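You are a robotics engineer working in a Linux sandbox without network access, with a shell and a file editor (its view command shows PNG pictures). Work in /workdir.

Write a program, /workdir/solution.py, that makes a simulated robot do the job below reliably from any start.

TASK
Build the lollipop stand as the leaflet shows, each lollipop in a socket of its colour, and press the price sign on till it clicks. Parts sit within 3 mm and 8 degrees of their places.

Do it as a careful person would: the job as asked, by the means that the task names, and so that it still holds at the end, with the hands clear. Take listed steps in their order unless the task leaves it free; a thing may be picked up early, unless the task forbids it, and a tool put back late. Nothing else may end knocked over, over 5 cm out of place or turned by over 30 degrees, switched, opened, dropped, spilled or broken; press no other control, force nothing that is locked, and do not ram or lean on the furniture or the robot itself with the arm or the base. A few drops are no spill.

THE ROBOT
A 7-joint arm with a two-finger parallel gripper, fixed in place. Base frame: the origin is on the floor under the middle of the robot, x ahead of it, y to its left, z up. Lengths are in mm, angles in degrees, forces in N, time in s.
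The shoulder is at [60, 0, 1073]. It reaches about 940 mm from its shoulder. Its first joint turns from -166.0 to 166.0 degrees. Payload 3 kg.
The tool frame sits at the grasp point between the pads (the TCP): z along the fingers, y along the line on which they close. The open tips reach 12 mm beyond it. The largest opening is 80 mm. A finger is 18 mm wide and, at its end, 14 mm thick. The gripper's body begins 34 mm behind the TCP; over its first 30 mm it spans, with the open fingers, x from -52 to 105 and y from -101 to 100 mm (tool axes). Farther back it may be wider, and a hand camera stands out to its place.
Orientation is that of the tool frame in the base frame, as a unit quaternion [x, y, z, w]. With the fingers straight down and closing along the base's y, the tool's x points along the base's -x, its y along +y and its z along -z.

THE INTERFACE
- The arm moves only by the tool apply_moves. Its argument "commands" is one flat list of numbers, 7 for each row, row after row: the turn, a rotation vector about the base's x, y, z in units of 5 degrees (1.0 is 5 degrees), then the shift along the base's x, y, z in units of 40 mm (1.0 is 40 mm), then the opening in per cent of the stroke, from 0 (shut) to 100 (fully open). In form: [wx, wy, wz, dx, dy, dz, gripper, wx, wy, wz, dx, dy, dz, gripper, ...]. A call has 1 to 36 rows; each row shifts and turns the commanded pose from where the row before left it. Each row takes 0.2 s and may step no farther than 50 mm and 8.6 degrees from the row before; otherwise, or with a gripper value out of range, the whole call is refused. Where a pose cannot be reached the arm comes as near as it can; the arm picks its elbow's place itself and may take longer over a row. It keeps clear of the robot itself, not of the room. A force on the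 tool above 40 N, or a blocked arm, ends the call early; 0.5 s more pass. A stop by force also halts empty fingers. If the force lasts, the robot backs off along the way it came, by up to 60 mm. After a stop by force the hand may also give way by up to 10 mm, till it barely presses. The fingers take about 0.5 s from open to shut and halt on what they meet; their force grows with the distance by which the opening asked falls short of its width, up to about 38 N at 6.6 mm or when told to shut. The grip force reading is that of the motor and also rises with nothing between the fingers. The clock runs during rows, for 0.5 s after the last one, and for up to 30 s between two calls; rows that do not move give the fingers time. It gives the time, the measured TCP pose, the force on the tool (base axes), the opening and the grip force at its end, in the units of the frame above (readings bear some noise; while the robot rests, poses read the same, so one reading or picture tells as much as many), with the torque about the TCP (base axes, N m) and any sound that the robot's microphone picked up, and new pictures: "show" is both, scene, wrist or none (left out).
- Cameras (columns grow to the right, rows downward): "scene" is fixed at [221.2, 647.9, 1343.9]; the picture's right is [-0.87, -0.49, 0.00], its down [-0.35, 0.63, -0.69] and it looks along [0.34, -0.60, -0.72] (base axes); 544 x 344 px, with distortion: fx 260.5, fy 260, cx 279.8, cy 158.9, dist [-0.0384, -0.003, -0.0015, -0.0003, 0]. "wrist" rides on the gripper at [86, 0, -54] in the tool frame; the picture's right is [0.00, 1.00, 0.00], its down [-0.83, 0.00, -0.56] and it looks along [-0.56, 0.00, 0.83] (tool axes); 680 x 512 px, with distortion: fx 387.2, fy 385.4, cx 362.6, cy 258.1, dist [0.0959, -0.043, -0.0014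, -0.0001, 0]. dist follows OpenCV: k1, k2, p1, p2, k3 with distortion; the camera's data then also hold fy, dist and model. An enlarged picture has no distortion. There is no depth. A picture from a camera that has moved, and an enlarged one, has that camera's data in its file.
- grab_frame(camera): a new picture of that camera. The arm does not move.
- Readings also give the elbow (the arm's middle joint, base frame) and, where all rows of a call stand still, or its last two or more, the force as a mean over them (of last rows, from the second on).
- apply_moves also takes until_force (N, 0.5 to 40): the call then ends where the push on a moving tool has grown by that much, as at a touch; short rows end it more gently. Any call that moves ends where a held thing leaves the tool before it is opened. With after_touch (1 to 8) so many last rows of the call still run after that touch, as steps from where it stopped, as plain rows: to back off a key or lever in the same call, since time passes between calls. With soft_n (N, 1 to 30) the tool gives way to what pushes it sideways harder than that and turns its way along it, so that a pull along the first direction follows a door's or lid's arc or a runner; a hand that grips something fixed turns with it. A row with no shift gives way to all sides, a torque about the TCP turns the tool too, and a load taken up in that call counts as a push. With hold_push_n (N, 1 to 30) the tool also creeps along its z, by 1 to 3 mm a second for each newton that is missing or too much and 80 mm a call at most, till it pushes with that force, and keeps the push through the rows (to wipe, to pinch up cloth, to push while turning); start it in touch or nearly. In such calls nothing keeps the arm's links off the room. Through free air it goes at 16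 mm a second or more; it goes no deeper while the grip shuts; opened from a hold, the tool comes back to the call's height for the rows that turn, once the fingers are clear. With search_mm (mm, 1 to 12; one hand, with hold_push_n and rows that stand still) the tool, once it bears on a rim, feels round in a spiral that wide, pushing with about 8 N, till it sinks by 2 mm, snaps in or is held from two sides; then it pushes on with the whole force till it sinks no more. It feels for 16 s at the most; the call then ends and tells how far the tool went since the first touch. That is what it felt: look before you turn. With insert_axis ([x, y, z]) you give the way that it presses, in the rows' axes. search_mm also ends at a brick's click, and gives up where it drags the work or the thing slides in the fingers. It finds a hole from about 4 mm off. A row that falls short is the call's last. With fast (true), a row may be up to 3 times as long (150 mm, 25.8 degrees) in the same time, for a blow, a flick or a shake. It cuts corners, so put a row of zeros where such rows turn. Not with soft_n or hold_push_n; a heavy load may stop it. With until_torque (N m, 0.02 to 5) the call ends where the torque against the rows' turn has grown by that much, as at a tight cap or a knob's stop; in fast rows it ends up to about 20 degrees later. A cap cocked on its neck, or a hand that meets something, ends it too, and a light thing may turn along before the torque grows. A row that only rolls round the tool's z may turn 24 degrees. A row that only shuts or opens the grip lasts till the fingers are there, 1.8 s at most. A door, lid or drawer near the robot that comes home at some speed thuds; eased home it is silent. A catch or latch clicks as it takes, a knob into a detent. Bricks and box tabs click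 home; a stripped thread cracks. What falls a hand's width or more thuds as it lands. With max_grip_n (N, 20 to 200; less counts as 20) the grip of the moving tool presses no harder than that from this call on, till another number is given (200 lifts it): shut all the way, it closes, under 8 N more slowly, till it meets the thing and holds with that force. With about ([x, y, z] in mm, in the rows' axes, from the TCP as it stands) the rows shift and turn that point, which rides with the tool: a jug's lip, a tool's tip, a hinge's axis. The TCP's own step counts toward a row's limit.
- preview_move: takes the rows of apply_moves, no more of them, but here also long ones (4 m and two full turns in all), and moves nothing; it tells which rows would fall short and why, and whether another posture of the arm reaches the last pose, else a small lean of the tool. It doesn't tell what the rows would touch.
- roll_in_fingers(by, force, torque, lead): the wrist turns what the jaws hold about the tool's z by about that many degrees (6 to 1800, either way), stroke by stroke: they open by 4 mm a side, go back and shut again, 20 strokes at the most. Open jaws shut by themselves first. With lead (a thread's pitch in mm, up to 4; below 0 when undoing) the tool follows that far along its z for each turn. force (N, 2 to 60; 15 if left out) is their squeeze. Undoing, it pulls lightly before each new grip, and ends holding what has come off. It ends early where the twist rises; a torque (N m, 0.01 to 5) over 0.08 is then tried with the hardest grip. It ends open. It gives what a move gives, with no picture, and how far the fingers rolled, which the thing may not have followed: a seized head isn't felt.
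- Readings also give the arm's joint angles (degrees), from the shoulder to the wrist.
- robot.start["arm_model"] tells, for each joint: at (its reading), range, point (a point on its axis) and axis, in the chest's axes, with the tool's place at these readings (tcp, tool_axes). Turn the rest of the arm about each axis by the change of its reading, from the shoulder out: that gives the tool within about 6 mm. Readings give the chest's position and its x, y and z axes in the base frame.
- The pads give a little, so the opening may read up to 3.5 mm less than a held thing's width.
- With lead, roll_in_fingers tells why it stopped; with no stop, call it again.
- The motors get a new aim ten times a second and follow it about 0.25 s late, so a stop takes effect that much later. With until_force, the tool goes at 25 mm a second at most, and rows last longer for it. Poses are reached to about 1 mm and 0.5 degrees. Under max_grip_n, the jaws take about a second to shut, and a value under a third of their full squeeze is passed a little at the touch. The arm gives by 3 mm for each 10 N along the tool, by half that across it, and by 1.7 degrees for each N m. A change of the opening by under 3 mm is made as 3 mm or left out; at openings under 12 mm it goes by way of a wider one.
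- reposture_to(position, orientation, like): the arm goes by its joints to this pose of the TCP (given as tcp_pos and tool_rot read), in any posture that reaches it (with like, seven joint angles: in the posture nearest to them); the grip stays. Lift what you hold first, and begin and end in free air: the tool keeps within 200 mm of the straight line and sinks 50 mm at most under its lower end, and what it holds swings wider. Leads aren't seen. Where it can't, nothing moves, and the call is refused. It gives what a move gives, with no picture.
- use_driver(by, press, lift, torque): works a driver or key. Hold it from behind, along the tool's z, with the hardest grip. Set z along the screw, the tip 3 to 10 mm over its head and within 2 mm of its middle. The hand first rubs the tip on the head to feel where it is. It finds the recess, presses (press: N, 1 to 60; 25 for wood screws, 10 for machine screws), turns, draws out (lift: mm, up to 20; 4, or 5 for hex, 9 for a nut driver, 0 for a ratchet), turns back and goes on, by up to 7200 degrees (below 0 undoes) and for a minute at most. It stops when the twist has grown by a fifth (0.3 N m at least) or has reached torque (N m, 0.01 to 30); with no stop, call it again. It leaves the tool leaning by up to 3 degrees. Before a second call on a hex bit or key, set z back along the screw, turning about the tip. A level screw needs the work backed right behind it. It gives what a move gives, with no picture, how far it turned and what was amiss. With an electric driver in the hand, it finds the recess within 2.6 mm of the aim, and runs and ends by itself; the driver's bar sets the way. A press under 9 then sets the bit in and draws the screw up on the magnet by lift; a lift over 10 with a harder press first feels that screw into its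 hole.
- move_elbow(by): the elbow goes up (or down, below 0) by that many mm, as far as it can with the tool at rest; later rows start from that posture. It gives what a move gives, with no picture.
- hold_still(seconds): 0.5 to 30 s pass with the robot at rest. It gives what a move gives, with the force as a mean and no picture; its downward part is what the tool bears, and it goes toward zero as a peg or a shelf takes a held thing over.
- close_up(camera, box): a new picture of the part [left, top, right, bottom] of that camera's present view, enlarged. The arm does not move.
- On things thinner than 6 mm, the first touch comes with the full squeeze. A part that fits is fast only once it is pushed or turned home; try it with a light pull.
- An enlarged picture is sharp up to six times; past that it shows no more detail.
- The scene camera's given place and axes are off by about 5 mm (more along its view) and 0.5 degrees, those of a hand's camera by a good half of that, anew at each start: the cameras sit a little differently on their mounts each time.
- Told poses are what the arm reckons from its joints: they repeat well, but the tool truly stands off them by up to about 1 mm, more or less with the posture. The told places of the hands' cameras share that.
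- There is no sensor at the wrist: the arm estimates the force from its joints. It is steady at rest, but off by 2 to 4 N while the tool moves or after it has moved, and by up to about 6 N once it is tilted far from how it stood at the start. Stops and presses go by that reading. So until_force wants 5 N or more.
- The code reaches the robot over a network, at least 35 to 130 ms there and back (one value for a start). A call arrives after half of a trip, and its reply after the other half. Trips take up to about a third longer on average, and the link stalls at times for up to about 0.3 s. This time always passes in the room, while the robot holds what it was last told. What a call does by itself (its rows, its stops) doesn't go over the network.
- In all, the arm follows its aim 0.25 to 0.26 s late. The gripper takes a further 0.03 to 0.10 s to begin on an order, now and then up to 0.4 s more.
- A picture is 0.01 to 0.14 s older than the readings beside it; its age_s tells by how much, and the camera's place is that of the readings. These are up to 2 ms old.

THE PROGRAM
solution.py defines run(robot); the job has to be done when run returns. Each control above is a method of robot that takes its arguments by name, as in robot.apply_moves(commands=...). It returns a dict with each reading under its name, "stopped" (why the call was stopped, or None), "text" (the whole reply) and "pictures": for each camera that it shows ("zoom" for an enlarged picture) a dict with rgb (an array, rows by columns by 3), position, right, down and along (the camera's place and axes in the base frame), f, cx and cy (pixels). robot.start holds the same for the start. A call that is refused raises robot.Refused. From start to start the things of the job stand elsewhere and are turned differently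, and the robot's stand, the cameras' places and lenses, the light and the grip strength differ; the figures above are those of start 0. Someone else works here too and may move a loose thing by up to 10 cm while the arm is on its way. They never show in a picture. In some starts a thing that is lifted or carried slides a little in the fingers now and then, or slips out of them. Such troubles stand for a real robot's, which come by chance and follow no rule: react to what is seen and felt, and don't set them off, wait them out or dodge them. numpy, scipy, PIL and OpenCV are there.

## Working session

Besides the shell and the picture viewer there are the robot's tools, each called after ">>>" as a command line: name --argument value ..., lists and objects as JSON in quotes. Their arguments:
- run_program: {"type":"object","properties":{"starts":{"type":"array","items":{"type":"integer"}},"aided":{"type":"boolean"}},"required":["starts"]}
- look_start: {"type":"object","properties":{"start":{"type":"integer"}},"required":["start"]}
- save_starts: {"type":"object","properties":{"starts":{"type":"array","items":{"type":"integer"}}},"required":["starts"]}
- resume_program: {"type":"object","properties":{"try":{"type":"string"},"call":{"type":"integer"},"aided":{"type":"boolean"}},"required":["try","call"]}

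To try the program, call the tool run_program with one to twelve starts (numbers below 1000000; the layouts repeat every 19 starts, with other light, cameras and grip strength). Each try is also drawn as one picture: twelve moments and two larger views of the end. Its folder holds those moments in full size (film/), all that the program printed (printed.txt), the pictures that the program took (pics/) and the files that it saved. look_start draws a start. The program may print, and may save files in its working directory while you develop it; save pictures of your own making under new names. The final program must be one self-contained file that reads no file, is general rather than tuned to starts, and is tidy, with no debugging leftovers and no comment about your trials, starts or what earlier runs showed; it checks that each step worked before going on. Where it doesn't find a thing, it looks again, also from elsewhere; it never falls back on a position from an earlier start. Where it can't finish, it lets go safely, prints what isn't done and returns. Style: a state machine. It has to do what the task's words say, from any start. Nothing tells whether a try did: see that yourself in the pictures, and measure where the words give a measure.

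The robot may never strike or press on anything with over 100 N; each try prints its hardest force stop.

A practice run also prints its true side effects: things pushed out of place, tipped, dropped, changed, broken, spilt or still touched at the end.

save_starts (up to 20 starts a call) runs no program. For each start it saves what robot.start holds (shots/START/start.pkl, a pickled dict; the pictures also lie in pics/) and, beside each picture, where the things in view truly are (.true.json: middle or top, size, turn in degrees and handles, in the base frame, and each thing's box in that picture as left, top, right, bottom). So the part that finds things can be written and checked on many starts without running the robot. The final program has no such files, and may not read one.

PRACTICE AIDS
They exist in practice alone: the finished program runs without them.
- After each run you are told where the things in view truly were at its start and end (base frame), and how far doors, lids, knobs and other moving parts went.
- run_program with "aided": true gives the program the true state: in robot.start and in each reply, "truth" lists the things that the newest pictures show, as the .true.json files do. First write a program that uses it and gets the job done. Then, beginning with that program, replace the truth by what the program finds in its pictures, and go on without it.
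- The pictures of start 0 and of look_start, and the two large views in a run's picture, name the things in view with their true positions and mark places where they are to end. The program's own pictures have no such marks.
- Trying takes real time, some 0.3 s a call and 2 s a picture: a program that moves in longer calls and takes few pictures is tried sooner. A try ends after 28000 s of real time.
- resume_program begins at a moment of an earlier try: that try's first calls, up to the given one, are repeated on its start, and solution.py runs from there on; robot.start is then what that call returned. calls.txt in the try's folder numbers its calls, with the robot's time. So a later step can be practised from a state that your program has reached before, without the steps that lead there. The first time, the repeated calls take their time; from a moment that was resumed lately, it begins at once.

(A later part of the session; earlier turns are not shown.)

View /workdir/tmp/v.png

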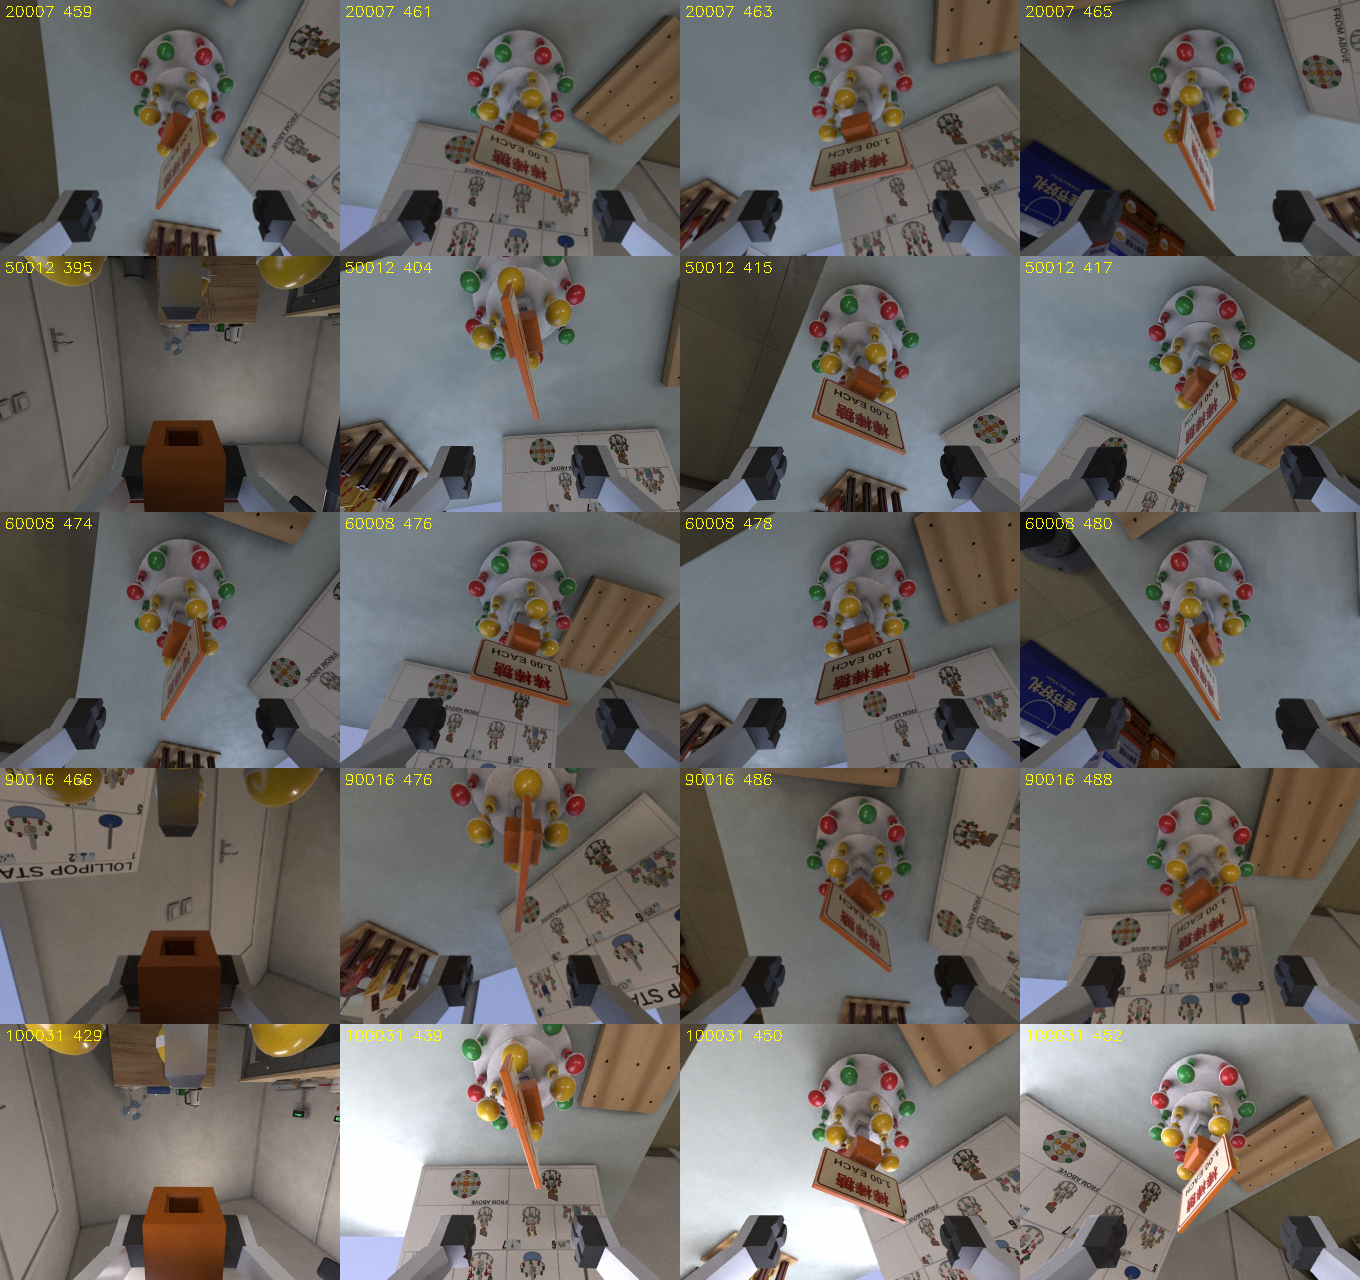

